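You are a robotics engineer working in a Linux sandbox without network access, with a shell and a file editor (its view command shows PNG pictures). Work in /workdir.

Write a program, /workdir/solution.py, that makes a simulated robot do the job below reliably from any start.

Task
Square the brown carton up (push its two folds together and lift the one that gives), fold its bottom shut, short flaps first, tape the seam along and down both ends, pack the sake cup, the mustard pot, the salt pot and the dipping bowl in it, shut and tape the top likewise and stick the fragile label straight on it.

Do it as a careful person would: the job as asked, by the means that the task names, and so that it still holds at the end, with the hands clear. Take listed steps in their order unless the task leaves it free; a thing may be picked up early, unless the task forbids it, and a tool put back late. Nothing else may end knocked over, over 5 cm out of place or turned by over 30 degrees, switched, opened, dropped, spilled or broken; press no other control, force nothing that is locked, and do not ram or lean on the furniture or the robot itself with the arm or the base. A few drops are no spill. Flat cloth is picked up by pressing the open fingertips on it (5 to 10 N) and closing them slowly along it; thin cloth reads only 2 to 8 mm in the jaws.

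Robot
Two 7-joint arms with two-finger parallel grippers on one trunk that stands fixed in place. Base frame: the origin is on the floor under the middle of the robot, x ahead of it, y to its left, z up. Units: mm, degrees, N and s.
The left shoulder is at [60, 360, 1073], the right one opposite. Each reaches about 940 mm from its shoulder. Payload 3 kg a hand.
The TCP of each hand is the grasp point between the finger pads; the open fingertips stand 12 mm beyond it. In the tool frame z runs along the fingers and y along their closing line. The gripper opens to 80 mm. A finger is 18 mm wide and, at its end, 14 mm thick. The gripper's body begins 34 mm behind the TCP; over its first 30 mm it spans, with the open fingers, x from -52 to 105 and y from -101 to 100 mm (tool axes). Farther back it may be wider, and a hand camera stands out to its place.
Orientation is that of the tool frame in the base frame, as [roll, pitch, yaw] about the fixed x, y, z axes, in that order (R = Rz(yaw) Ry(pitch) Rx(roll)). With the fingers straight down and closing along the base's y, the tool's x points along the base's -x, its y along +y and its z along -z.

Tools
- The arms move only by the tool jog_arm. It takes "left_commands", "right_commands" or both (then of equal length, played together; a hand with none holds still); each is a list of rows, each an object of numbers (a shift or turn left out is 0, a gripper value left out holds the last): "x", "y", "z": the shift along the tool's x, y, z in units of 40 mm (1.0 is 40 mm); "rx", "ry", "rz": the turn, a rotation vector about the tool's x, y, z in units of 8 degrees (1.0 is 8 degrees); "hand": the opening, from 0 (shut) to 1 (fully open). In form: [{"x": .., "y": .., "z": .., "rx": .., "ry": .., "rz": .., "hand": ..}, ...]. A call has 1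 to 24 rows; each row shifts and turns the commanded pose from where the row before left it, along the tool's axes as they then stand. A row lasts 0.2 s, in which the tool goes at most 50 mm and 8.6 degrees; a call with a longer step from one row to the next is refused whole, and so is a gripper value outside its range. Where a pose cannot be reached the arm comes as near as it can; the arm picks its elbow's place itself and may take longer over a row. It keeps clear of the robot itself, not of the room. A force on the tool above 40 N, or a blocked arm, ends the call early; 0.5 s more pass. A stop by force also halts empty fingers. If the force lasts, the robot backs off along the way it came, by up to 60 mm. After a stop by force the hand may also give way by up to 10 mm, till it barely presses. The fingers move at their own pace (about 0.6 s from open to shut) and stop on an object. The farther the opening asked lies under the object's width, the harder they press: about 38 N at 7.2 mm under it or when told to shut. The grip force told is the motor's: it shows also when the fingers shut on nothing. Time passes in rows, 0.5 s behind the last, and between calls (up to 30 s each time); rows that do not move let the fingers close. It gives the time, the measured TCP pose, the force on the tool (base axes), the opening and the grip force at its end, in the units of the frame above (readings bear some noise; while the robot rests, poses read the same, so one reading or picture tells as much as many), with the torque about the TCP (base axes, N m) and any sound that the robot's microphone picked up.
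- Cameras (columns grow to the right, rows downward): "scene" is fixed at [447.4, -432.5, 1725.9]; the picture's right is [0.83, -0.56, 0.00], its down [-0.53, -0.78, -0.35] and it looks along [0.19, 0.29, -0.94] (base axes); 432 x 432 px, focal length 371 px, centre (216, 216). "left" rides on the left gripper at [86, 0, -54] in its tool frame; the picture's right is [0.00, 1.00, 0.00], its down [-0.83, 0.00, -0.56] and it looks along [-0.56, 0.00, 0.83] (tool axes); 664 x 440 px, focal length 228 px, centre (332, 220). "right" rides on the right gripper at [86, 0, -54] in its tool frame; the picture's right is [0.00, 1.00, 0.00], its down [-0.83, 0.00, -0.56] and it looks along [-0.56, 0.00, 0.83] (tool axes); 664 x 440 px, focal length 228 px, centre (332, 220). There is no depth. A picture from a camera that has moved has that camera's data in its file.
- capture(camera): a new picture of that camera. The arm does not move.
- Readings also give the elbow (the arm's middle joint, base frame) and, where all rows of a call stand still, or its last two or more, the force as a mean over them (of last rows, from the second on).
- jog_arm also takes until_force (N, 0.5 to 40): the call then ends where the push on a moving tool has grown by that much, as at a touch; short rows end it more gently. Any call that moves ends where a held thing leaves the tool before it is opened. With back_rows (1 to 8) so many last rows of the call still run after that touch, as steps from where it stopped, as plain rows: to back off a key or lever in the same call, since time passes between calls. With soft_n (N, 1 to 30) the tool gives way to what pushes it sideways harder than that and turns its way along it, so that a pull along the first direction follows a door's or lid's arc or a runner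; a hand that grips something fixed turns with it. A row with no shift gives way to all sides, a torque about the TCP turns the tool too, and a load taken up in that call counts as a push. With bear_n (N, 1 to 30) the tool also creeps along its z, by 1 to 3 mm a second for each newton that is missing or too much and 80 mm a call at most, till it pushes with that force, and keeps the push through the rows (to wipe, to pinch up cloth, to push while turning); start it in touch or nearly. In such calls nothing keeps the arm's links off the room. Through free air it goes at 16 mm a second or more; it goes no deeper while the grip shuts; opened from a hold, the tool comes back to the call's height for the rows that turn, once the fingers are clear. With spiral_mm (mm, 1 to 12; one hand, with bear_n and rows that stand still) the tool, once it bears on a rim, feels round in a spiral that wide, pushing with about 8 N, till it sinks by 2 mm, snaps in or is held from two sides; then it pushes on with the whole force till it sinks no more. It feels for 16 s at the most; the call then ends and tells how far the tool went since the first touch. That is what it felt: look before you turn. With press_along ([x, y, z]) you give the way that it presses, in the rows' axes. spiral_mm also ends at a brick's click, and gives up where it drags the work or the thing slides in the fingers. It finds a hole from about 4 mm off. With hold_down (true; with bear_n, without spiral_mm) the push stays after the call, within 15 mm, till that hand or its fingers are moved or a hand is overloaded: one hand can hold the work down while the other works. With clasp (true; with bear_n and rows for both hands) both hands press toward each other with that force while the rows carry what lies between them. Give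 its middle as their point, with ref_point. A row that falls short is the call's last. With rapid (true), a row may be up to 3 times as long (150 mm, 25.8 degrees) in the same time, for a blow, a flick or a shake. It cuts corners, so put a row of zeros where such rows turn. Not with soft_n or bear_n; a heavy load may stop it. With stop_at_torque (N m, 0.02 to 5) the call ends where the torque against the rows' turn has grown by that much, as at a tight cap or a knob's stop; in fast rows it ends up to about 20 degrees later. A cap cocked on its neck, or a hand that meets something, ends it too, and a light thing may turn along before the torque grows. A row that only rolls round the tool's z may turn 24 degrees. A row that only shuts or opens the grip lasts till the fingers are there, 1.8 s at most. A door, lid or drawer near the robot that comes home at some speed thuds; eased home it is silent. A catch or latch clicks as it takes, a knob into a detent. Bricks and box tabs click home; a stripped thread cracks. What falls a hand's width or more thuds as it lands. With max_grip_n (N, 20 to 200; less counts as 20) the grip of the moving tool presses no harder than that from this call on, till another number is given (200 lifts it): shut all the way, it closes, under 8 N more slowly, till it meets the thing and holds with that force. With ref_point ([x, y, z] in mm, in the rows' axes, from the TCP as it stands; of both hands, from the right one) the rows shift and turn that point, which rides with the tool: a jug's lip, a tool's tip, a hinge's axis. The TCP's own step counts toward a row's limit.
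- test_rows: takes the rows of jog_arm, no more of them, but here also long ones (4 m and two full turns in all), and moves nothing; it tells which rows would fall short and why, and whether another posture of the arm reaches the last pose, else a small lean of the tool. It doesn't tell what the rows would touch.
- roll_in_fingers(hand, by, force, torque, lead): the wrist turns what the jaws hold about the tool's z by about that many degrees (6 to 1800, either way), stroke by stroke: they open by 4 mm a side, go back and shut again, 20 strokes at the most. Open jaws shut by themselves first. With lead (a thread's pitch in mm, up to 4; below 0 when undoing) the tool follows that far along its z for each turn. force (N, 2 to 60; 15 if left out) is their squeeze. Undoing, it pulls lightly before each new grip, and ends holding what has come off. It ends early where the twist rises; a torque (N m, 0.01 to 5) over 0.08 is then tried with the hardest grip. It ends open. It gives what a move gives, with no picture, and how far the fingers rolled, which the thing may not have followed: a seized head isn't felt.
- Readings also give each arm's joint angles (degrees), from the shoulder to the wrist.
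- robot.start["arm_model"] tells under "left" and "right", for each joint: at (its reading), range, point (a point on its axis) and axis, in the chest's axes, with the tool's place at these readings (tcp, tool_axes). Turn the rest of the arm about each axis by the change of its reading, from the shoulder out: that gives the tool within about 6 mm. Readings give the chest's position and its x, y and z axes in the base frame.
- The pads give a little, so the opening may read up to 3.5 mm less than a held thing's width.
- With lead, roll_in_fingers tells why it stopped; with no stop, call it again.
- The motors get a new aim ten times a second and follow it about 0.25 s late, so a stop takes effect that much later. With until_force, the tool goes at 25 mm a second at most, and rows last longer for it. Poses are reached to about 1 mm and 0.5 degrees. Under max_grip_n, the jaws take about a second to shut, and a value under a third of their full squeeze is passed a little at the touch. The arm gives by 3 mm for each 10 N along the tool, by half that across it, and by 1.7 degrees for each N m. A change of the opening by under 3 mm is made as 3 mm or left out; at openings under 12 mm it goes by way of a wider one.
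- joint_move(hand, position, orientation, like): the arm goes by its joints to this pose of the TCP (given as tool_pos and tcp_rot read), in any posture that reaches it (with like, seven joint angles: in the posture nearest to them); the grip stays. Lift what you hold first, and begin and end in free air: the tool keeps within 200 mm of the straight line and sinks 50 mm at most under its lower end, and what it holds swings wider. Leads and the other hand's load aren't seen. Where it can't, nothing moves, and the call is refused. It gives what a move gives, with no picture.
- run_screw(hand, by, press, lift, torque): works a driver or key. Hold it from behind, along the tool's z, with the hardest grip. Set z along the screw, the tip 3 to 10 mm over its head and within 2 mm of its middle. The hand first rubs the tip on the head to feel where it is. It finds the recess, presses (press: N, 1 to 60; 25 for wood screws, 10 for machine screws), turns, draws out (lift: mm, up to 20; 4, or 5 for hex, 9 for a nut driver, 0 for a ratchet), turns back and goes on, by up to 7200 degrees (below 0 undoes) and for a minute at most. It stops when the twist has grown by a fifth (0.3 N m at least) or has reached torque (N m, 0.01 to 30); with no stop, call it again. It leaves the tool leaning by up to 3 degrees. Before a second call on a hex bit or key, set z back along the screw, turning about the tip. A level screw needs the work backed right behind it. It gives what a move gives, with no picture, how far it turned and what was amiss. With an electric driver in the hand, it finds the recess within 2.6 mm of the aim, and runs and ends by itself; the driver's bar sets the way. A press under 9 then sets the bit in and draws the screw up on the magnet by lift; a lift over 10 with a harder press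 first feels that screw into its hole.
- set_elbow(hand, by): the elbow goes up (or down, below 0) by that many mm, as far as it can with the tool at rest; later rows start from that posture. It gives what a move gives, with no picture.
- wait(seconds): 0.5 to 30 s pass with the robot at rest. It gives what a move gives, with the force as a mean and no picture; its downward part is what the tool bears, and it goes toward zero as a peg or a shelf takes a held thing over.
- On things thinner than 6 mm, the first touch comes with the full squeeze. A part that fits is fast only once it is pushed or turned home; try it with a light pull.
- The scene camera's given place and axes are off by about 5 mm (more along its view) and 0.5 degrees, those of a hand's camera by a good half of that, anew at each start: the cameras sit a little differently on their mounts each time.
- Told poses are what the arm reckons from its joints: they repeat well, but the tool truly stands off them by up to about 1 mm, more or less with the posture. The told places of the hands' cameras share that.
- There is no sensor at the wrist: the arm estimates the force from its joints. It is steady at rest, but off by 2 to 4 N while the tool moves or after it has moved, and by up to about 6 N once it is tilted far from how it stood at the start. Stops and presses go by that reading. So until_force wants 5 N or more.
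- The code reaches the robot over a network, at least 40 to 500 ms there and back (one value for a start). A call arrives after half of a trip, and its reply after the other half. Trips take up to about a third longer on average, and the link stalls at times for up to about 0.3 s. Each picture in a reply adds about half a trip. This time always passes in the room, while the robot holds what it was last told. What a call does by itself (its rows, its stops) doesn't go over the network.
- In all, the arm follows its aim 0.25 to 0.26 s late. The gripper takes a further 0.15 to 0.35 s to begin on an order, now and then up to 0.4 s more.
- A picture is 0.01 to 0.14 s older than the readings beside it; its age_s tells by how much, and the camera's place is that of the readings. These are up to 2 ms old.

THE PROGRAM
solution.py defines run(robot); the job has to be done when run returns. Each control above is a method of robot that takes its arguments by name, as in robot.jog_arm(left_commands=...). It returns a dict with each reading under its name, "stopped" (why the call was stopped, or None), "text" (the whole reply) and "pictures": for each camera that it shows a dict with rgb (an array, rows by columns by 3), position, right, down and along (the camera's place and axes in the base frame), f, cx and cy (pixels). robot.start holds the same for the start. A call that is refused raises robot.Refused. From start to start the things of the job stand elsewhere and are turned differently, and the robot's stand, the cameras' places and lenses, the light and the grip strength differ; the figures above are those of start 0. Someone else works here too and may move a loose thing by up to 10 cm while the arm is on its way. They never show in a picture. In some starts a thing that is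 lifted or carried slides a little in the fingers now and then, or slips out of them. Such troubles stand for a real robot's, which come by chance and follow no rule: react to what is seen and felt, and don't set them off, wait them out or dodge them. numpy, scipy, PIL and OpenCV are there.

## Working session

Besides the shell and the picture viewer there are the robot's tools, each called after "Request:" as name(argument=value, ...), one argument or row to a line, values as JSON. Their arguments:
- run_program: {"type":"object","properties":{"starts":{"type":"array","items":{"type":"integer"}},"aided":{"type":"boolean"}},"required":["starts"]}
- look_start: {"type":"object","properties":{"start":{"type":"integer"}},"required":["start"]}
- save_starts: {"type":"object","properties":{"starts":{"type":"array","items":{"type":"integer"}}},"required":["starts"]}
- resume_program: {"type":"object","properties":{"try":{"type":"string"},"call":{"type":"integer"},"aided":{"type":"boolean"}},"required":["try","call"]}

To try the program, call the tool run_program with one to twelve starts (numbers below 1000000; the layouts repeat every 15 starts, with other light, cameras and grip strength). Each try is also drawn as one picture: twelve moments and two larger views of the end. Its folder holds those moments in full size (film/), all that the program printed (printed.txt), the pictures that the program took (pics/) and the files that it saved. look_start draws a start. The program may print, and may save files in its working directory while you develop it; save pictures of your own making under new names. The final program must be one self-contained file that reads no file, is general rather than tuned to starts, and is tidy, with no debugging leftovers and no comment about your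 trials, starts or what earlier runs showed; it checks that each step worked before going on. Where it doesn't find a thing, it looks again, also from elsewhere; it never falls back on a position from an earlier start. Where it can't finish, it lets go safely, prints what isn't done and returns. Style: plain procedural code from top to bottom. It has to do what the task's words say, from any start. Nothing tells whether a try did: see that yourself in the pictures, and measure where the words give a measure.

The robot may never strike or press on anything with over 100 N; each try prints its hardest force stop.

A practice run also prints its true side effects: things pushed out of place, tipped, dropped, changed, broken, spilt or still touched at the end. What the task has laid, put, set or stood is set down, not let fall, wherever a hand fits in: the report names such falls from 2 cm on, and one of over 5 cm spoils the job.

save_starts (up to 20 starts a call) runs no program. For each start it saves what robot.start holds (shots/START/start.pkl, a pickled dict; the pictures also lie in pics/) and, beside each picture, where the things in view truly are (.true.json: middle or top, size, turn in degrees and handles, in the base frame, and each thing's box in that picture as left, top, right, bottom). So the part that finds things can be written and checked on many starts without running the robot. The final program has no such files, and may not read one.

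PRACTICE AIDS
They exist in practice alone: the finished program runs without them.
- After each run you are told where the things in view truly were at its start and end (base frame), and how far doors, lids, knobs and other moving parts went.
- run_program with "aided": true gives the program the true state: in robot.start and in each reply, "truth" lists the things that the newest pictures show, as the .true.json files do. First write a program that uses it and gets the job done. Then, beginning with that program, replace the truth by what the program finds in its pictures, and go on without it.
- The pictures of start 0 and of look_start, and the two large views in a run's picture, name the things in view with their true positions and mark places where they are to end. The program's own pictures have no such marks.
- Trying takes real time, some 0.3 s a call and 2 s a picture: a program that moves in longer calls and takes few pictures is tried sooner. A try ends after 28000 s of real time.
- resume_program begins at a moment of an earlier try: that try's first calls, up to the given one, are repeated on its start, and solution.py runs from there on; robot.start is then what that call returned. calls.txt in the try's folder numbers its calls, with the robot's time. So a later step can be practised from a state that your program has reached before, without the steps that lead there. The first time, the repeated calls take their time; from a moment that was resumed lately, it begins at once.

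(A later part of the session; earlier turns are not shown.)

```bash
            if D.get('last',{}).get(n)!=k: s+=f" {n.split()[-1 if 'pot' not in n else 0][:4]}{[int(a) for a in t['centre']]}".replace(', ',',')+(f"/{t['yaw']:.0f}" if n not in POTS else '')+(f"t{t['tilt']}" if t.get('tilt') else '')
            D.setdefault('last',{})[n]=k
    return s
def _true_box():
    T=D['T']; c=T['brown carton']; i=T['brown carton inside']; yaw=(c['yaw']+135)%180-135
    w=toward(yaw+90); C=vec(*c['centre']); C=C+w*76.75*np.sign((vec(*i['top'])-C)@w)
    return vec(C[0],C[1],yaw),vec(*i['top'])
def say(*a): D['log'].append(' '.join(str(x) for x in a)); open('log.txt','a').write(D['log'][-1]+'\n')
_call=call
def call(name,**kw):
    r=_call(name,**kw); D['n']+=1
    tr=[t for t in r.get('truth',[]) or [] if isinstance(t,dict)]
    for t in tr: D['T'][t['name']]=t
    D['seen']={t['name'] for t in tr}
    f=sys._getframe(1)
    while f.f_code.co_name in ('move','move_one','move_both','travel','look','<listcomp>','shut','let_go'): f=f.f_back
    s=f"{D['n']} {f.f_code.co_name}:{f.f_lineno-f.f_code.co_firstlineno}"
    if name=='capture': s+=' cap '+kw['camera']
    else:
        for h in HANDS:
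            if h+'_commands' in kw or name!='jog_arm': s+=f" {h[0].upper()}{np.round(force(h)).astype(int).tolist()}w{width(h):.0f}".replace(', ',',')
        s+=' '+' '.join(l[:130] for l in r['text'].split('\n') if not (l.startswith(('time_s','left_','right_','chest','stops so')) or 'joints allow' in l or 'picture' in l))
        D.setdefault('q',[]).append((D['n'],f.f_code.co_name,*[state['reading'][h+'_joint angles'] for h in HANDS],*[width(h) for h in HANDS]))
    say(s+_truth()); return r
def _wrap(name):
    g=globals()[name]
    def w(*a,**k):
        r=g(*a,**k); s=f"   {name} {[x for x in a if isinstance(x,str)]} -> {r}"
        if name=='find_box' and 'brown carton' in D['T']: s+=f" true {_true_box()}"
        say(s.replace('array','').replace('np.float64','').replace('np.float32','')); return r
    globals()[name]=w
np.set_printoptions(precision=1,suppress=True,linewidth=200)
for _n in WATCH: _wrap(_n)
def run(robot):
    state.update(robot=robot,reading=robot.start,heard='',mount={})
    state['aim']={h:measured(h) for h in HANDS}
    if SAVED: d=pickle.loads(base64.b64decode(SAVED)); D['n']=d.pop('n'); state.update(d)
    names=[s.__name__ for s in STEPS]
    try:
        for n in (ONLY or names[names.index(FIRST or names[0]):names.index(LAST or names[-1])+1]):
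            pickle.dump(dict({k:v for k,v in state.items() if k not in('robot','reading')},n=D['n']),open(f'at_{n}.pkl','wb'))
            say('==',n,D['n']); globals()[n]()
        pickle.dump(dict({k:v for k,v in state.items() if k not in('robot','reading')},n=D['n']),open(f'at_end.pkl','wb'))
        print('OK to',n,D['n'])
    except Exception as e:
        print('FAILED in',n,D['n'],repr(e)[:200]); say(traceback.format_exc()[-600:])
        for c in ('left','right','scene'): call('capture',camera=c)
    pickle.dump(D,open('dev.pkl','wb'))
EOF
cat > ../dev/build <<'EOF'
#!/usr/bin/env python3
"""build [from=RUN:stage[:first]] [last=stage] [only=a,b] [add=file]"""
import sys,glob,base64,pickle,py_compile
o=dict(a.split('=') for a in sys.argv[1:]); s=''.join(open(f).read() for f in sorted(glob.glob('/workdir/src/[a-y]_*.py')))
saved=first=None
if 'from' in o:
    r,st,*f=o['from'].split(':'); d=glob.glob(f'/workdir/runs/{r}*' if '_' not in r else f'/workdir/runs/{r}')[0]; b=open(f'{d}/at_{st}.pkl','rb').read(); saved=base64.b64encode(b).decode(); first=f[0] if f else st
    print('resume',d.split('/')[-1],'call',pickle.loads(b)['n'])
if 'add' in o: s+=open('/workdir/dev/'+o['add']).read()
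watch=[w for w in open('/workdir/dev/watch').read().split() if f'def {w}(' in s]
s+=f"\nSAVED={saved!r}\nFIRST={first!r}\nLAST={o.get('last')!r}\nONLY={o['only'].split(',') if 'only' in o else None!r}\nWATCH={watch!r}\n"+open('/workdir/dev/harness.py').read()
open('/workdir/solution.py','w').write(s); py_compile.compile('/workdir/solution.py',doraise=True); print('built',s.count('\n'))
EOF
chmod +x ../dev/build; echo "find_box find_flat find_gun find_pot find_label feel_table pick_pot" > ../dev/watch
cat > ../dev/lg <<'EOF'
#!/bin/bash
# lg [run] [from-pattern] [to-pattern]
cd /workdir; d=$(ls -d runs/${1}* | tail -1); [ -d runs/$1 ] && [ -n "$1" ] && d=runs/$1; echo $d
sed -n "/${2:-.}/,/${3:-NEVER}/p" $d/log.txt | grep -v ' cap left' | sed 's/stopped: the push on the tool grew.*as was asked/TOUCH/' | cut -c1-${W:-170}
EOF
chmod +x ../dev/lg; cd ../dev; cat > plan.py <<'EOF'
from off import *
import time,types
TT=pickle.load(open('truth.pkl','rb')); ROLL=[289,289,386,438,488,387,337,240,288,337,288,288,488,438,288]
state['robot']=types.SimpleNamespace(start=pickle.load(open('/workdir/shots/0/start.pkl','rb')))
def load(s):
    T=TT[s]; c=T['brown carton']; g=T.get('red tape gun',dict(centre=[736,-672],yaw=9)); l=T['fragile label']
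    state.update(box=vec(*c['centre'][:2],c['yaw'])+toward(c['yaw'])*75,gun=vec(*g['centre'][:2],g['yaw']),label=vec(*l['centre'][:2],l['yaw']+90),roll=ROLL[s],pots={n:vec(*T[n]['centre'][:2],0) for n in POTS})
out=[]
def pick(name,hold): out.append(f"{name[:3]}({state['pots'][name][0]:.0f},{state['pots'][name][1]:.0f}){hold[1][0].upper()}{hold[2]}/{hold[3]}:{hold[0]:.0f}"); return True
G.update(pick_pot=pick,travel=lambda *a,**k:0,move_one=lambda *a,**k:0,let_go=lambda *a:0,aim=lambda h:(Z,tilted(180),0),width=lambda h:50)
def sim():
    out.clear()
    try:
        clear_pots(carton_way()); out.append('|'); state['box']=pack_spot()
        for n in ('dipping bowl','mustard pot','salt pot','sake cup'): fetch_pot(n); del state['pots'][n]; out[-1]+='*'
        return True
    except RuntimeError as e: out.append('!!! '+str(e))
if __name__=='__main__':
    for s in range(15):
        load(s); t=time.time(); d=np.linalg.norm(within_reach(state['box'])-state['box']); sim(); print(s,f'drag{d:.0f}',*out,f'{time.time()-t:.0f}s')
EOF
python3 plan.py
```

```text
0 drag101 dip(639,-90)R180/0:61 sal(787,-99)R180/0:26 | dip(639,12)R360/30:24* mus(655,155)R120/30:16* sal(759,-12)R105/15:12 sal(640,144)R120/30:16* sak(710,59)R330/30:22* 1s
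1 drag0 dip(888,-37)R375/45:3 sal(687,32)R180/0:30 mus(776,181)L45/52:4 | dip(667,144)R120/30:8* mus(775,168)L45/52:10 mus(643,156)R120/30:15* sal(715,60)R315/30:29* sak(595,59)R180/30:28* 2s
2 drag0 dip(766,90)L180/0:35 sal(733,301)L75/45:6 | dip(660,120)R360/30:22* mus(576,194)R135/30:25* sal(768,132)R390/30:15* sak(866,35)L0/52:23 sak(640,48)R150/30:35* 1s
3 drag0 | dip(762,151)R390/30:8* mus(667,344)L120/45:6 mus(640,24)R165/30:24* sal(657,258)R390/30:16* sak(661,130)R315/30:24* 1s
4 drag0 sal(793,163)L30/15:22 !!! there is no room to move the dipping bowl 1s
5 drag0 sal(779,75)L180/0:26 sak(624,100)R165/0:25 | sal(614,204)L165/0:23 dip(614,308)L90/45:6 dip(614,216)R375/30:16* mus(709,166)R360/30:20* sal(734,60)R360/30:21* sak(638,108)R135/30:34* 2s
6 drag26 sal(788,3)R360/15:27 mus(887,-34)R375/52:5 !!! there is no room to move the dipping bowl 1s
7 drag52 sal(910,-175)R360/52:22 sak(678,-4)R180/0:44 !!! there is no room to move the dipping bowl 2s
8 drag57 sak(710,-36)R180/0:72 | dip(596,74)R135/30:23* mus(730,153)L255/0:15 mus(744,132)R390/30:17* sal(636,178)R120/30:5* sak(704,36)R300/30:30* 1s
9 drag35 sak(662,43)R180/0:70 | dip(790,51)R360/30:24* mus(629,248)L90/45:17 mus(737,36)R315/30:22* sal(759,186)L45/52:22 sal(736,36)R375/30:22* sak(641,84)R135/30:35* 1s
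10 drag42 mus(783,21)L0/15:24 !!! there is no room to move the salt pot 1s
11 drag66 mus(824,-88)R360/30:15 | dip(711,185)L60/45:5 dip(640,168)R120/30:9* mus(760,96)R360/30:21* sal(781,-2)R345/30:20* sak(650,71)R135/30:37* 1s
12 drag0 sak(728,129)L180/0:62 !!! there is no room to move the mustard pot 1s
13 drag0 | dip(649,121)R330/30:23* mus(718,243)L180/0:32 mus(637,36)R165/30:23* sal(894,91)L0/52:16 sal(637,36)R165/30:22* sak(625,235)R360/30:33* 1s
14 drag83 sak(676,-17)R180/0:25 mus(789,-9)R360/15:28 | dip(722,70)R345/30:13* mus(640,144)R120/30:16* sal(754,163)L45/52:16 sal(688,120)R390/30:21* sak(640,24)R165/30:25* 1s
```

```bash
cd /workdir; ls; ls src dev; wc -l src/*; cat src/a_head.py src/b_move.py src/c_camera.py
```

```text
__pycache__
dev
pics
runs
shots
solution.py
src
start0
v
dev:
build
e1.py
e10.py
e11.py
e12.py
e13.py
e14.py
e15.py
e16.py
e17.py
e18.py
e19.py
e2.py
e20.py
e3.py
e4.py
e5.py
e6.py
e7.py
e8.py
e9.py
harness.py
k2.py
kin.py
last
lay.pkl
lay.py
lg
lib0.py
mk
mont.py
off.py
plan.py
s1.py
t.py
tail0.py
truth.pkl
vis.py
watch

src:
a_head.py
b_move.py
c_camera.py
d_fit.py
e_find.py
f_survey.py
g_pots.py
h_box.py
i_tape.py
j_pack.py
y_run.py
   34 src/a_head.py
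  161 src/b_move.py
   78 src/c_camera.py
   71 src/d_fit.py
   93 src/e_find.py
   51 src/f_survey.py
  195 src/g_pots.py
  224 src/h_box.py
   80 src/i_tape.py
   68 src/j_pack.py
   40 src/y_run.py
 1095 total
"""Square up a flat carton, tape its bottom, pack four pots, tape its top and label it.

Units are mm, degrees and N, in the robot's base frame. A pose is (TCP position, tool axes as columns,
opening or None). The carton's own axes are u (along the seam), w (across it) and z (up from the table).
"""
import itertools

import cv2
import numpy as np
from scipy.optimize import least_squares
from scipy.spatial.transform import Rotation

X, Y, Z = np.eye(3)
HANDS = ("left", "right")
LOWEST_HEADING = {"left": -60, "right": 55}   # each wrist turns through one circle from here

HALF_LENGTH, HALF_WIDTH, BOARD, FLAP = 105, 75, 3.5, 75
WALL, SKIRT = 101, 71.5    # upside down, the carton stands that much higher on its open top flaps
WORK_SPOT = (672, -180)    # both hands reach all round the carton here
ACROSS, ALONG = -90, -20   # the seam's heading for short flaps and packing, and for long flaps and tape

POTS = {   # height, radius of the mouth, how red and how yellow the rim is
    "dipping bowl": (35, 18, (0.35, 0.13)),
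    "salt pot": (39, 17, (0.12, 0.20)),
    "sake cup": (41, 18.5, (-0.07, -0.17)),
    "mustard pot": (43, 13.5, (0.23, 0.55)),
}
POT_RADIUS = 27.5
ROLL_RADIUS, ROLL_HEIGHT = 59, 75   # the paper roll that lies left of the pots
ANY, CARD, DARK, WHITE, RED = (0, 0, 0), (3, 8, 4), (-3, 0, 0), (2, 0, 0), (0, 4, -2)   # contrasts, see outline

state = {}


# ---------------------------------------------------------------- geometry

def vec(*values):
    return np.array(values, float)


def unit(v):
    return v / np.linalg.norm(v)


def cos(angle):
    return np.cos(np.radians(angle))


def sin(angle):
    return np.sin(np.radians(angle))


def turn(axis, angle):
    return Rotation.from_rotvec(unit(axis) * np.radians(angle)).as_matrix()


def toward(heading):
    return vec(cos(heading), sin(heading), 0)


def heading_of(v):
    return np.degrees(np.arctan2(v[1], v[0]))


def on_table(place, height=0):
    return vec(place[0], place[1], state["table"] + height)


def local(place, u, w, z):
    """The point (u, w, z) of a thing that stands at place = (x, y, heading)."""
    return on_table(place, z) + toward(place[2]) * u + toward(place[2] + 90) * w


def axes(z, y):
    """Tool axes with the fingers along z and closing along y."""
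    x = unit(np.cross(y, z))
    return np.column_stack([x, np.cross(unit(z), x), unit(z)])


def tilted(heading, tilt=0):
    """Tool axes with the camera toward heading and the fingers swung that way by tilt from straight down."""
    return axes(toward(heading) * sin(tilt) - Z * cos(tilt), toward(heading - 90))


def tips_at(point, R, opening=None, edge=0):
    """The pose that has the fingertips (or their edge, at that tool x) at point."""
    return point - R @ vec(edge, 0, 12), R, opening


def eye_at(point, R):
    return point - R @ vec(86, 0, -54), R, 80


def shifted(pose, shift, opening=None):
    return pose[0] + shift, pose[1], pose[2] if opening is None else opening


# ---------------------------------------------------------------- motion

def call(name, **arguments):
    reply = getattr(state["robot"], name)(**arguments)
    if "left_tool_pos" in reply:
        state["reading"] = reply
    state["heard"] += " ".join(line for line in reply["text"].splitlines() if "heard" in line)
    return reply


def require(condition, problem):
    if not condition:
        raise RuntimeError(problem)


def measured(hand):
    reading = state["reading"]
    R = Rotation.from_euler("xyz", reading[hand + "_tcp_rot"], degrees=True).as_matrix()
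    return vec(*reading[hand + "_tool_pos"]), R, None


def aim(hand):
    return state["aim"][hand]


def width(hand):
    return state["reading"][hand + "_width"]


def force(hand):
    return vec(*state["reading"][hand + "_force"])


def swing_and_heading(hand, R):
    """Split tool axes into a swing from straight down (a rotation vector) and the camera's heading."""
    across = np.cross(-Z, R[:, 2])
    swing = across * np.arccos(np.clip(-R[2, 2], -1, 1)) / max(np.linalg.norm(across), 1e-9)
    heading = heading_of(Rotation.from_rotvec(-swing).apply(R[:, 0]))
    return swing, (heading - LOWEST_HEADING[hand]) % 360 + LOWEST_HEADING[hand]


def between(hand, a, b, part):
    """The pose that part of the way from a to b, turning the way round that the wrist allows."""
    (swing_a, heading_a), (swing_b, heading_b) = swing_and_heading(hand, a[1]), swing_and_heading(hand, b[1])
    swing = Rotation.from_rotvec(swing_a + (swing_b - swing_a) * part).as_matrix()
    return a[0] + (b[0] - a[0]) * part, swing @ tilted(heading_a + (heading_b - heading_a) * part), b[2]


def rows_needed(hand, a, b, mm, deg):
    way = [between(hand, a, b, part)[1] for part in np.linspace(0, 1, 7)]
    angle = 6 * max(np.degrees(Rotation.from_matrix(p.T @ q).magnitude()) for p, q in zip(way, way[1:]))
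    return max(1, int(np.ceil(max(np.linalg.norm(b[0] - a[0]) / mm, angle / deg))))


def row(a, b):
    step = [*a[1].T @ (b[0] - a[0]) / 40, *Rotation.from_matrix(a[1].T @ b[1]).as_rotvec(degrees=True) / 8]
    command = dict(zip(("x", "y", "z", "rx", "ry", "rz"), map(float, step)))
    if b[2] is not None:
        command["hand"] = float(np.clip(b[2] / 80, 0, 1))
    return command


def move(left=None, right=None, mm=35, deg=7.5, **options):
    """Take one or both hands through their poses in step, at mm and deg a row. True if a touch ended it."""
    goals = {hand: way if isinstance(way, list) else [way]
             for hand, way in zip(HANDS, (left, right)) if way is not None}
    path = {hand: [aim(hand)] for hand in goals}
    for index in range(max(map(len, goals.values()))):
        legs = {hand: (path[hand][-1], way[min(index, len(way) - 1)]) for hand, way in goals.items()}
        count = max(rows_needed(hand, *leg, mm, deg) for hand, leg in legs.items())
        for hand, leg in legs.items():
            path[hand] += [between(hand, *leg, (k + 1) / count) for k in range(count)]
    for first in range(0, max(map(len, path.values())) - 1, 24):
        piece = {hand: way[first:first + 25] for hand, way in path.items()}
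        commands = {hand + "_commands": [row(a, b) for a, b in zip(way, way[1:])] for hand, way in piece.items()}
        reply = call("jog_arm", **commands, **options)
        if reply["stopped"] or "out of reach" in reply["text"]:
            state["aim"].update({hand: measured(hand) for hand in piece})
            require("as was asked" in str(reply["stopped"]), reply["stopped"] or "a pose is out of reach")
            return True
        state["aim"].update({hand: (*way[-1][:2], None) for hand, way in piece.items()})
    return False


def move_one(hand, way, **options):
    return move(**{hand: way}, **options)


def shut(hand, newtons):
    """Shut the fingers and tell how thick the thing between them is."""
    move_one(hand, shifted(aim(hand), 0, 0), max_grip_n=newtons)
    return width(hand)


def let_go(hand, opening):
    move_one(hand, shifted(aim(hand), 0, opening))


# ---------------------------------------------------------------- cameras

def seated(picture, mount):
    """A camera's place and axes (right, down, along as columns), corrected by how it sits on its mount."""
    R = np.column_stack([picture["right"], picture["down"], picture["along"]])
    return picture["position"] + R @ mount[:3], R @ Rotation.from_rotvec(mount[3:], degrees=True).as_matrix()


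def project(view, points):
    seen = (points - view["eye"]) @ view["axes"]
    depth = np.maximum(seen[..., 2:], 1e-3)
    return seen[..., :2] / depth * view["f"] + (view["cx"] - 0.5, view["cy"] - 0.5)


def sight_lines(view, pixels):
    """Unit vectors through pixels, in the camera's own axes."""
    lines = np.column_stack([(pixels - (view["cx"] - 0.5, view["cy"] - 0.5)) / view["f"], np.ones(len(pixels))])
    return lines / np.linalg.norm(lines, axis=1, keepdims=True)


def hide(view, corners):
    """Mark what lies behind a convex body as not seen."""
    outline = cv2.convexHull(np.clip(project(view, corners), -5000, 5000).astype(np.int32))
    cv2.fillConvexPoly(view["clear"], outline, 0)


def make_view(hand, picture):
    view = dict(picture, hand=hand, clear=np.ones(picture["rgb"].shape[:2], np.uint8))
    view["eye"], view["axes"] = seated(picture, state["mount"].get(hand, np.zeros(6)))
    (tcp, R, _), gap, spare = measured(hand), width(hand) / 2, 2 if hand in state["mount"] else 9
    for side in (-1, 1):
        finger = [(x * (half + spare), side * (gap + y), z) for x in (-1, 1)
                  for half, thick, z in ((9, 15, 12 + spare), (12, 30, -40)) for y in (-spare, thick + spare)]
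        hide(view, tcp + vec(*finger) @ R.T)
    hide(view, tcp + vec(*itertools.product((-30, 20), (-104, 104), (-34 + spare, -60))) @ R.T)
    return view


def look(hand):
    return make_view(hand, call("capture", camera=hand)["pictures"][hand])


def calibrate(views):
    """Find how both hand cameras sit on their mounts from features that several pictures share."""
    sift, pairs = cv2.SIFT_create(1500, contrastThreshold=0.008), []
    features = [sift.detectAndCompute(cv2.cvtColor(view["rgb"], cv2.COLOR_RGB2GRAY), view["clear"]) for view in views]
    for i, j in itertools.combinations(range(len(views)), 2):
        matches = [best for best, second in cv2.BFMatcher().knnMatch(features[i][1], features[j][1], k=2)
                   if best.distance < 0.8 * second.distance]
        if matches:
            pairs.append((i, sight_lines(views[i], vec(*[features[i][0][m.queryIdx].pt for m in matches]) - 0.25),
                          j, sight_lines(views[j], vec(*[features[j][0][m.trainIdx].pt for m in matches]) - 0.25)))

    def crossings(mounts):
        """For each match, by how many pixels the sight lines miss each other, and at what height."""
        cameras = [seated(view, mounts.reshape(2, 6)[HANDS.index(view["hand"])]) for view in views]
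        misses, heights = [], []
        for i, a, j, b in pairs:
            a, b, base = a @ cameras[i][1].T, b @ cameras[j][1].T, cameras[j][0] - cameras[i][0]
            normal = np.cross(a, b)
            size = np.linalg.norm(normal, axis=1) + 1e-9
            far_a, far_b = ((np.cross(base, line) * normal).sum(1) / size ** 2 for line in (b, a))
            misses.append(normal @ base / size / np.clip(np.hypot(far_a, far_b), 300, 2000) * views[i]["f"])
            heights.append(cameras[i][0][2] + far_a * a[:, 2])
        return np.concatenate(misses), np.concatenate(heights)

    mounts, spread = np.zeros(12), np.tile([3, 3, 5, 0.3, 0.3, 0.3], 2)
    for slack in (4, 1.2, 0.4):
        good = abs(crossings(mounts)[0]) < 4 * slack
        mounts = least_squares(lambda m: np.r_[crossings(m)[0][good], 0.3 * m / spread], mounts,
                               loss="cauchy", f_scale=slack, x_scale=spread).x
    require(good.sum() > 150, "the hand cameras' pictures share too little to calibrate them")
    state["mount"] = dict(zip(HANDS, mounts.reshape(2, 6)))
    for view in views:
        view["eye"], view["axes"] = seated(view, state["mount"][view["hand"]])
    return crossings(mounts)[1][good]
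```

```bash
cd /workdir; cat src/d_fit.py src/e_find.py src/f_survey.py
```

```text
# ---------------------------------------------------------------- fitting outlines to pictures

def shades(view, blur):
    """Per pixel: how light, how red and how yellow it is (all as logarithms), and whether it is clear."""
    if ("shades", blur) not in view:
        red, green, blue = np.log(cv2.GaussianBlur(view["rgb"].astype(np.float32), (0, 0), blur) + 20).transpose(2, 0, 1)
        view["shades", blur] = np.dstack([(red + green + blue) / 3, red - green, green - blue, view["clear"]])
    return view["shades", blur]


def sample(view, points, blur=0.7):
    pixels = np.clip(project(view, points), -9, 9999).astype(np.float32)
    values = cv2.remap(shades(view, blur), pixels.reshape(len(pixels), -1, 2), None, cv2.INTER_LINEAR)
    return values.reshape(*points.shape[:-1], 4)


def outline(corners, spacing, contrast, closed=True):
    """Rows of (point, direction, contrast) along a polygon. The contrast weighs by how much its left side is
    lighter, redder and yellower than its right side; zeros stand for any difference."""
    corners, rows = vec(*corners), []
    for a, b in list(zip(corners, np.roll(corners, -1, 0)))[:None if closed else -1]:
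        count = max(1, round(np.linalg.norm(b - a) / spacing))
        rows += [(*a + (b - a) * (k + 0.5) / count, *unit(b - a), *contrast) for k in range(count)]
    return vec(*rows)


def rectangle(u0, u1, w0, w1, z):
    return [(u0, w0, z), (u1, w0, z), (u1, w1, z), (u0, w1, z)]


def circle(u, w, z, radius):
    return [vec(u, w, z) + toward(angle) * radius / cos(9) for angle in range(0, 360, 18)]


def silhouette(view, place, corners, spacing, contrast):
    """The outline that a convex body at about this place shows to a camera."""
    pixels = project(view, vec(*[local(place, *corner) for corner in corners])).astype(np.float32)
    return outline(vec(*corners)[cv2.convexHull(pixels, clockwise=True, returnPoints=False).ravel()], spacing, contrast)


def match(views, edges, places, step):
    """How well the edges show in the views (1 at best), for each place (x, y, heading, rise)."""
    R = Rotation.from_euler("z", places[:, 2:3], degrees=True).as_matrix().transpose(0, 2, 1).astype(np.float32)
    origins = (places[:, None, [0, 1, 3]] + Z * state["table"]).astype(np.float32)
    total = seen = 0
    for view, rows in zip(views, edges):
        points = origins + rows[:, :3].astype(np.float32) @ R
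        left = np.cross(view["eye"].astype(np.float32) - points, rows[:, 3:6].astype(np.float32) @ R)
        left *= max(1.6, 0.7 * step) / np.sqrt((left * left).sum(-1, keepdims=True))
        inner, outer = (sample(view, points + side * left, 0.7 if step < 5 else 1.5) for side in (1, -1))
        change, clear = (inner - outer)[..., :3], inner[..., 3] * outer[..., 3] > 0.99
        strength = np.where(rows[:, 6:].any(1), (change * rows[:, 6:]).sum(-1), abs(change) @ vec(4, 8, 6))
        total, seen = total + (strength / np.hypot(strength, 1) * clear).sum(1), seen + clear.sum(1)
    return total / np.maximum(seen, 0.7 * np.sqrt(len(views)) * np.mean([len(rows) for rows in edges]))


def fit(views, edges, guess, spans, step):
    """Search round a place, coarse to fine, by spans in x, y, heading and rise. Gives the place and its match."""
    edges = edges if isinstance(edges, list) else [edges] * len(views)
    best, spans = np.r_[guess, 0, 0][:4], np.r_[spans, 0, 0][:4]
    per_mm = vec(1, 1, np.degrees(1 / max(np.hypot(*rows[:, :2].T).mean() for rows in edges)), 1)
    while True:
        ranges = [np.arange(-n, n + 1) for n in np.ceil(spans / per_mm / step - 1e-6)]
        places = best + vec(*itertools.product(*ranges)) * per_mm * step
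        scores = np.concatenate([match(views, edges, places[k:k + 2000], step) for k in range(0, len(places), 2000)])
        best = places[scores.argmax()]
        if step < 0.4:
            return best, scores.max()
        spans, step = (spans > 0) * per_mm * step, step / 2


# ---------------------------------------------------------------- finding things

def find_flat(views, guess, spans):
    """The flat carton's middle and the heading from its left fold to its right one."""
    half = [(-181, 0, 6), (-181, -50, 6), (-177.5, -52, 7), (-177.5, -123, 7), (-33, -123, 12), (-28, -127, 13),
            (178, -127, 12), (178, -52, 12), (181.5, -50, 11), (181.5, 0, 11)]
    corners = half + [(u, -w, z) for u, w, z in half[-2:0:-1]]
    place = fit(views, outline(corners, 70, CARD), guess, spans, 10)[0]
    place, score = fit(views, outline(corners, 15, CARD), place, (6, 6, 2, 12), 3)
    return place if score > 0.4 else None


def find_gun(views, guess, spans):
    hub = outline(circle(36, 9.5, 54.5, 37), 99, RED)
    place = fit(views, np.vstack([hub, outline(rectangle(-153, -28, -30, -4, 35), 25, RED)]), guess, spans, 10)[0]
    handle = rectangle(-153.5, -28, -28, -6.5, 16) + rectangle(-153.5, -28, -28, -6.5, 42)
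    edges = [np.vstack([hub, silhouette(view, place, handle, 15, RED)]) for view in views]
    place, score = fit(views, edges, place, (4, 4, 4), 2)
    return place[:3] if score > 0.45 else None


def find_label(views, guess, spans):
    """The label's middle on its feeder and the heading from its free end to its red band."""
    edges = np.vstack([outline(rectangle(-57, 57, -38, 38, 75), 19, WHITE), outline(rectangle(25, 52, -33, 33, 75), 19, RED)])
    place, score = fit(views, edges, guess, spans, 8)
    return place[:3] if score > 0.5 else None


def find_pot(views, name, guess, spans):
    """A pot is a dark mouth in a rim of its own colour."""
    height, mouth, colour = POTS[name]
    edges, rim = outline(circle(0, 0, height, mouth), 99, DARK), vec(*circle(0, 0, height, mouth + 2.5))
    places = vec(*[(guess[0] + dx, guess[1] + dy, 0, 0) for dx in np.arange(-spans[0], spans[0] + 1, 4)
                   for dy in np.arange(-spans[1], spans[1] + 1, 4)])
    scores = match(views, [edges[::2]] * len(views), places, 4)
    for _ in range(8):
        peak = places[scores.argmax()]
        scores[np.linalg.norm(places - peak, axis=1) < 25] = -1
        place, score = fit(views, edges, peak, (6, 6), 2)
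        shade = np.vstack([sample(view, rim + on_table(place)) for view in views])
        shade = shade[shade[:, 3] > 0.99]
        if score > 0.55 and len(shade) and np.linalg.norm((np.median(shade[:, 1:3], 0) - colour) / (0.14, 0.21)) < 1:
            return place[:3]
    return None


def find_roll(views, beyond):
    """The y of the paper roll's axis. If it doesn't show, it is taken to lie right beside the other things."""
    edges = []
    for view in views:
        sight = (view["eye"] - on_table((0, beyond + 100), ROLL_HEIGHT)) * (0, 1, 1)
        angle = np.degrees(np.arccos(ROLL_RADIUS / np.linalg.norm(sight)))
        flanks = [Z * ROLL_HEIGHT + turn(X, side * angle) @ unit(sight) * ROLL_RADIUS for side in (1, -1)]
        edges.append(np.vstack([outline([flank - X * 100, flank + X * 100], 15, ANY, False) for flank in flanks]))
    place, score = fit(views, edges, (800, beyond + 125), (0, 65), 2)
    return place[1] if score > 0.65 else beyond + 80


def box_faces(base, short, long):
    """Walls and upper flaps of the standing carton, each as (corner, side, side); angles count inward from upright."""
    walls, flaps = [], []
    for heading in (0, 90, 180, 270):
        out, along, end = toward(heading), toward(heading + 90), heading % 180 == 0
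        depth, half = (HALF_LENGTH, HALF_WIDTH) if end else (HALF_WIDTH, HALF_LENGTH)
        hinge, angle = (base + WALL, short) if end else (base + WALL + BOARD, long)
        walls.append((out * (depth + BOARD) - along * (half + BOARD), along * 2 * (half + BOARD), Z * hinge))
        flaps.append((out * (depth + 2) - along * (half - 2) + Z * (hinge + BOARD * sin(angle)), along * 2 * (half - 2),
                      (Z * cos(angle) - out * sin(angle)) * FLAP))
    return walls, flaps


def unhidden(rows, view, place, faces):
    """Those rows of an outline that none of the faces hides from the camera."""
    eye = turn(Z, -place[2]) @ (view["eye"] - on_table(place))
    keep = np.ones(len(rows), bool)
    for corner, a, b in faces:
        to_face = np.linalg.inv(np.column_stack([a, b, unit(np.cross(a, b))]))
        start, end = (rows[:, :3] - corner) @ to_face.T, to_face @ (eye - corner)
        crossing = (start + (end - start) * start[:, 2:] / (start[:, 2:] - end[2]))[:, :2]
        keep &= (start[:, 2] * np.sign(end[2]) > -1) | (abs(crossing - 0.5) > 0.505).any(1)
    return rows[keep]


def find_box(views, guess, spans, shape):
    walls, flaps = box_faces(*shape)
    firm = np.vstack([outline([c + b, c, c + a], 10, ANY, False) for c, a, b in walls])
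    loose = np.vstack([outline([c, c + b, c + a + b, c + a], 20, ANY, False) for c, a, b in flaps])
    place = guess
    for rows, span, step in ((np.vstack([firm[::2], loose]), spans, 4), (firm, (3, 3, 1.5), 1.5)):
        place, score = fit(views, [unhidden(rows, view, place, walls + flaps) for view in views], place, span, step)
    return place[:3], score


def survey():
    """Look at the bench from several sides, calibrate the hand cameras and find the things of the job."""
    views = [make_view(hand, state["reading"]["pictures"][hand]) for hand in HANDS]
    stations = [((600, 180, 1100, 180, 12), (600, -350, 1100, 180, 12)),
                ((640, 90, 1040, 90, 10), (640, -260, 1040, 120, 10)),
                ((780, 160, 1060, 0, 30), (780, -380, 1060, 360, 30)),
                ((700, 250, 1010, 150, 30), (720, -480, 1010, 240, 30))]
    for offset in (vec(0, 0, 0), vec(-50, -60, 60)):
        for pair in stations:
            move(*[eye_at(station[:3] + offset, tilted(*station[3:])) for station in pair])
            views += [look(hand) for hand in HANDS]
        heights = calibrate(views)
        heights = heights[(heights > 550) & (heights < 900)]
        commonest = max(heights, key=lambda z: (abs(heights - z) < 3).sum())
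        state["table"] = np.percentile(heights[abs(heights - commonest) < 16], 25)
        flat = find_flat(views[3::2], (740, -220, -90), (120, 300, 40))
        if flat is None:
            continue
        state["table"] += flat[3]
        state["box"] = flat[:3]
        state["gun"] = find_gun(views[3::2], (820, -540, 5), (170, 250, 55))
        state["label"] = find_label(views[2::2], (860, 180, 0), (110, 250, 45))
        state["pots"] = {name: find_pot(views[2:], name, (750, 100), (220, 400)) for name in POTS}
        if all(place is not None for place in (state["gun"], state["label"], *state["pots"].values())):
            state["roll"] = find_roll(views, max(state["label"][1] + 35, *(p[1] for p in state["pots"].values())))
            return
    raise RuntimeError("not all things of the job can be seen")


def station(hand, place):
    """A pose high beside the carton, from which the hand's camera sees it."""
    heading = 120 if hand == "left" else 240
    return eye_at(on_table(place, 380) + toward(heading) * 280, tilted(heading, -8))


def locate_box(base, short, long):
    """Look at the standing carton with both hands and note where it is. Gives the views."""
    for offset, spans in (((0, 0, 0), (16, 16, 7)), ((-40, 0, 0), (110, 110, 20))):
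        move(*[station(hand, state["box"] + offset) for hand in HANDS])
        views = [look(hand) for hand in HANDS]
        place, score = find_box(views, state["box"], spans, (base, short, long))
        if score > 0.7:
            state["box"] = place
            return views
    raise RuntimeError("the carton doesn't stand as it should")


def on_box(u, w, z):
    return local(state["box"], u, w, z)
```

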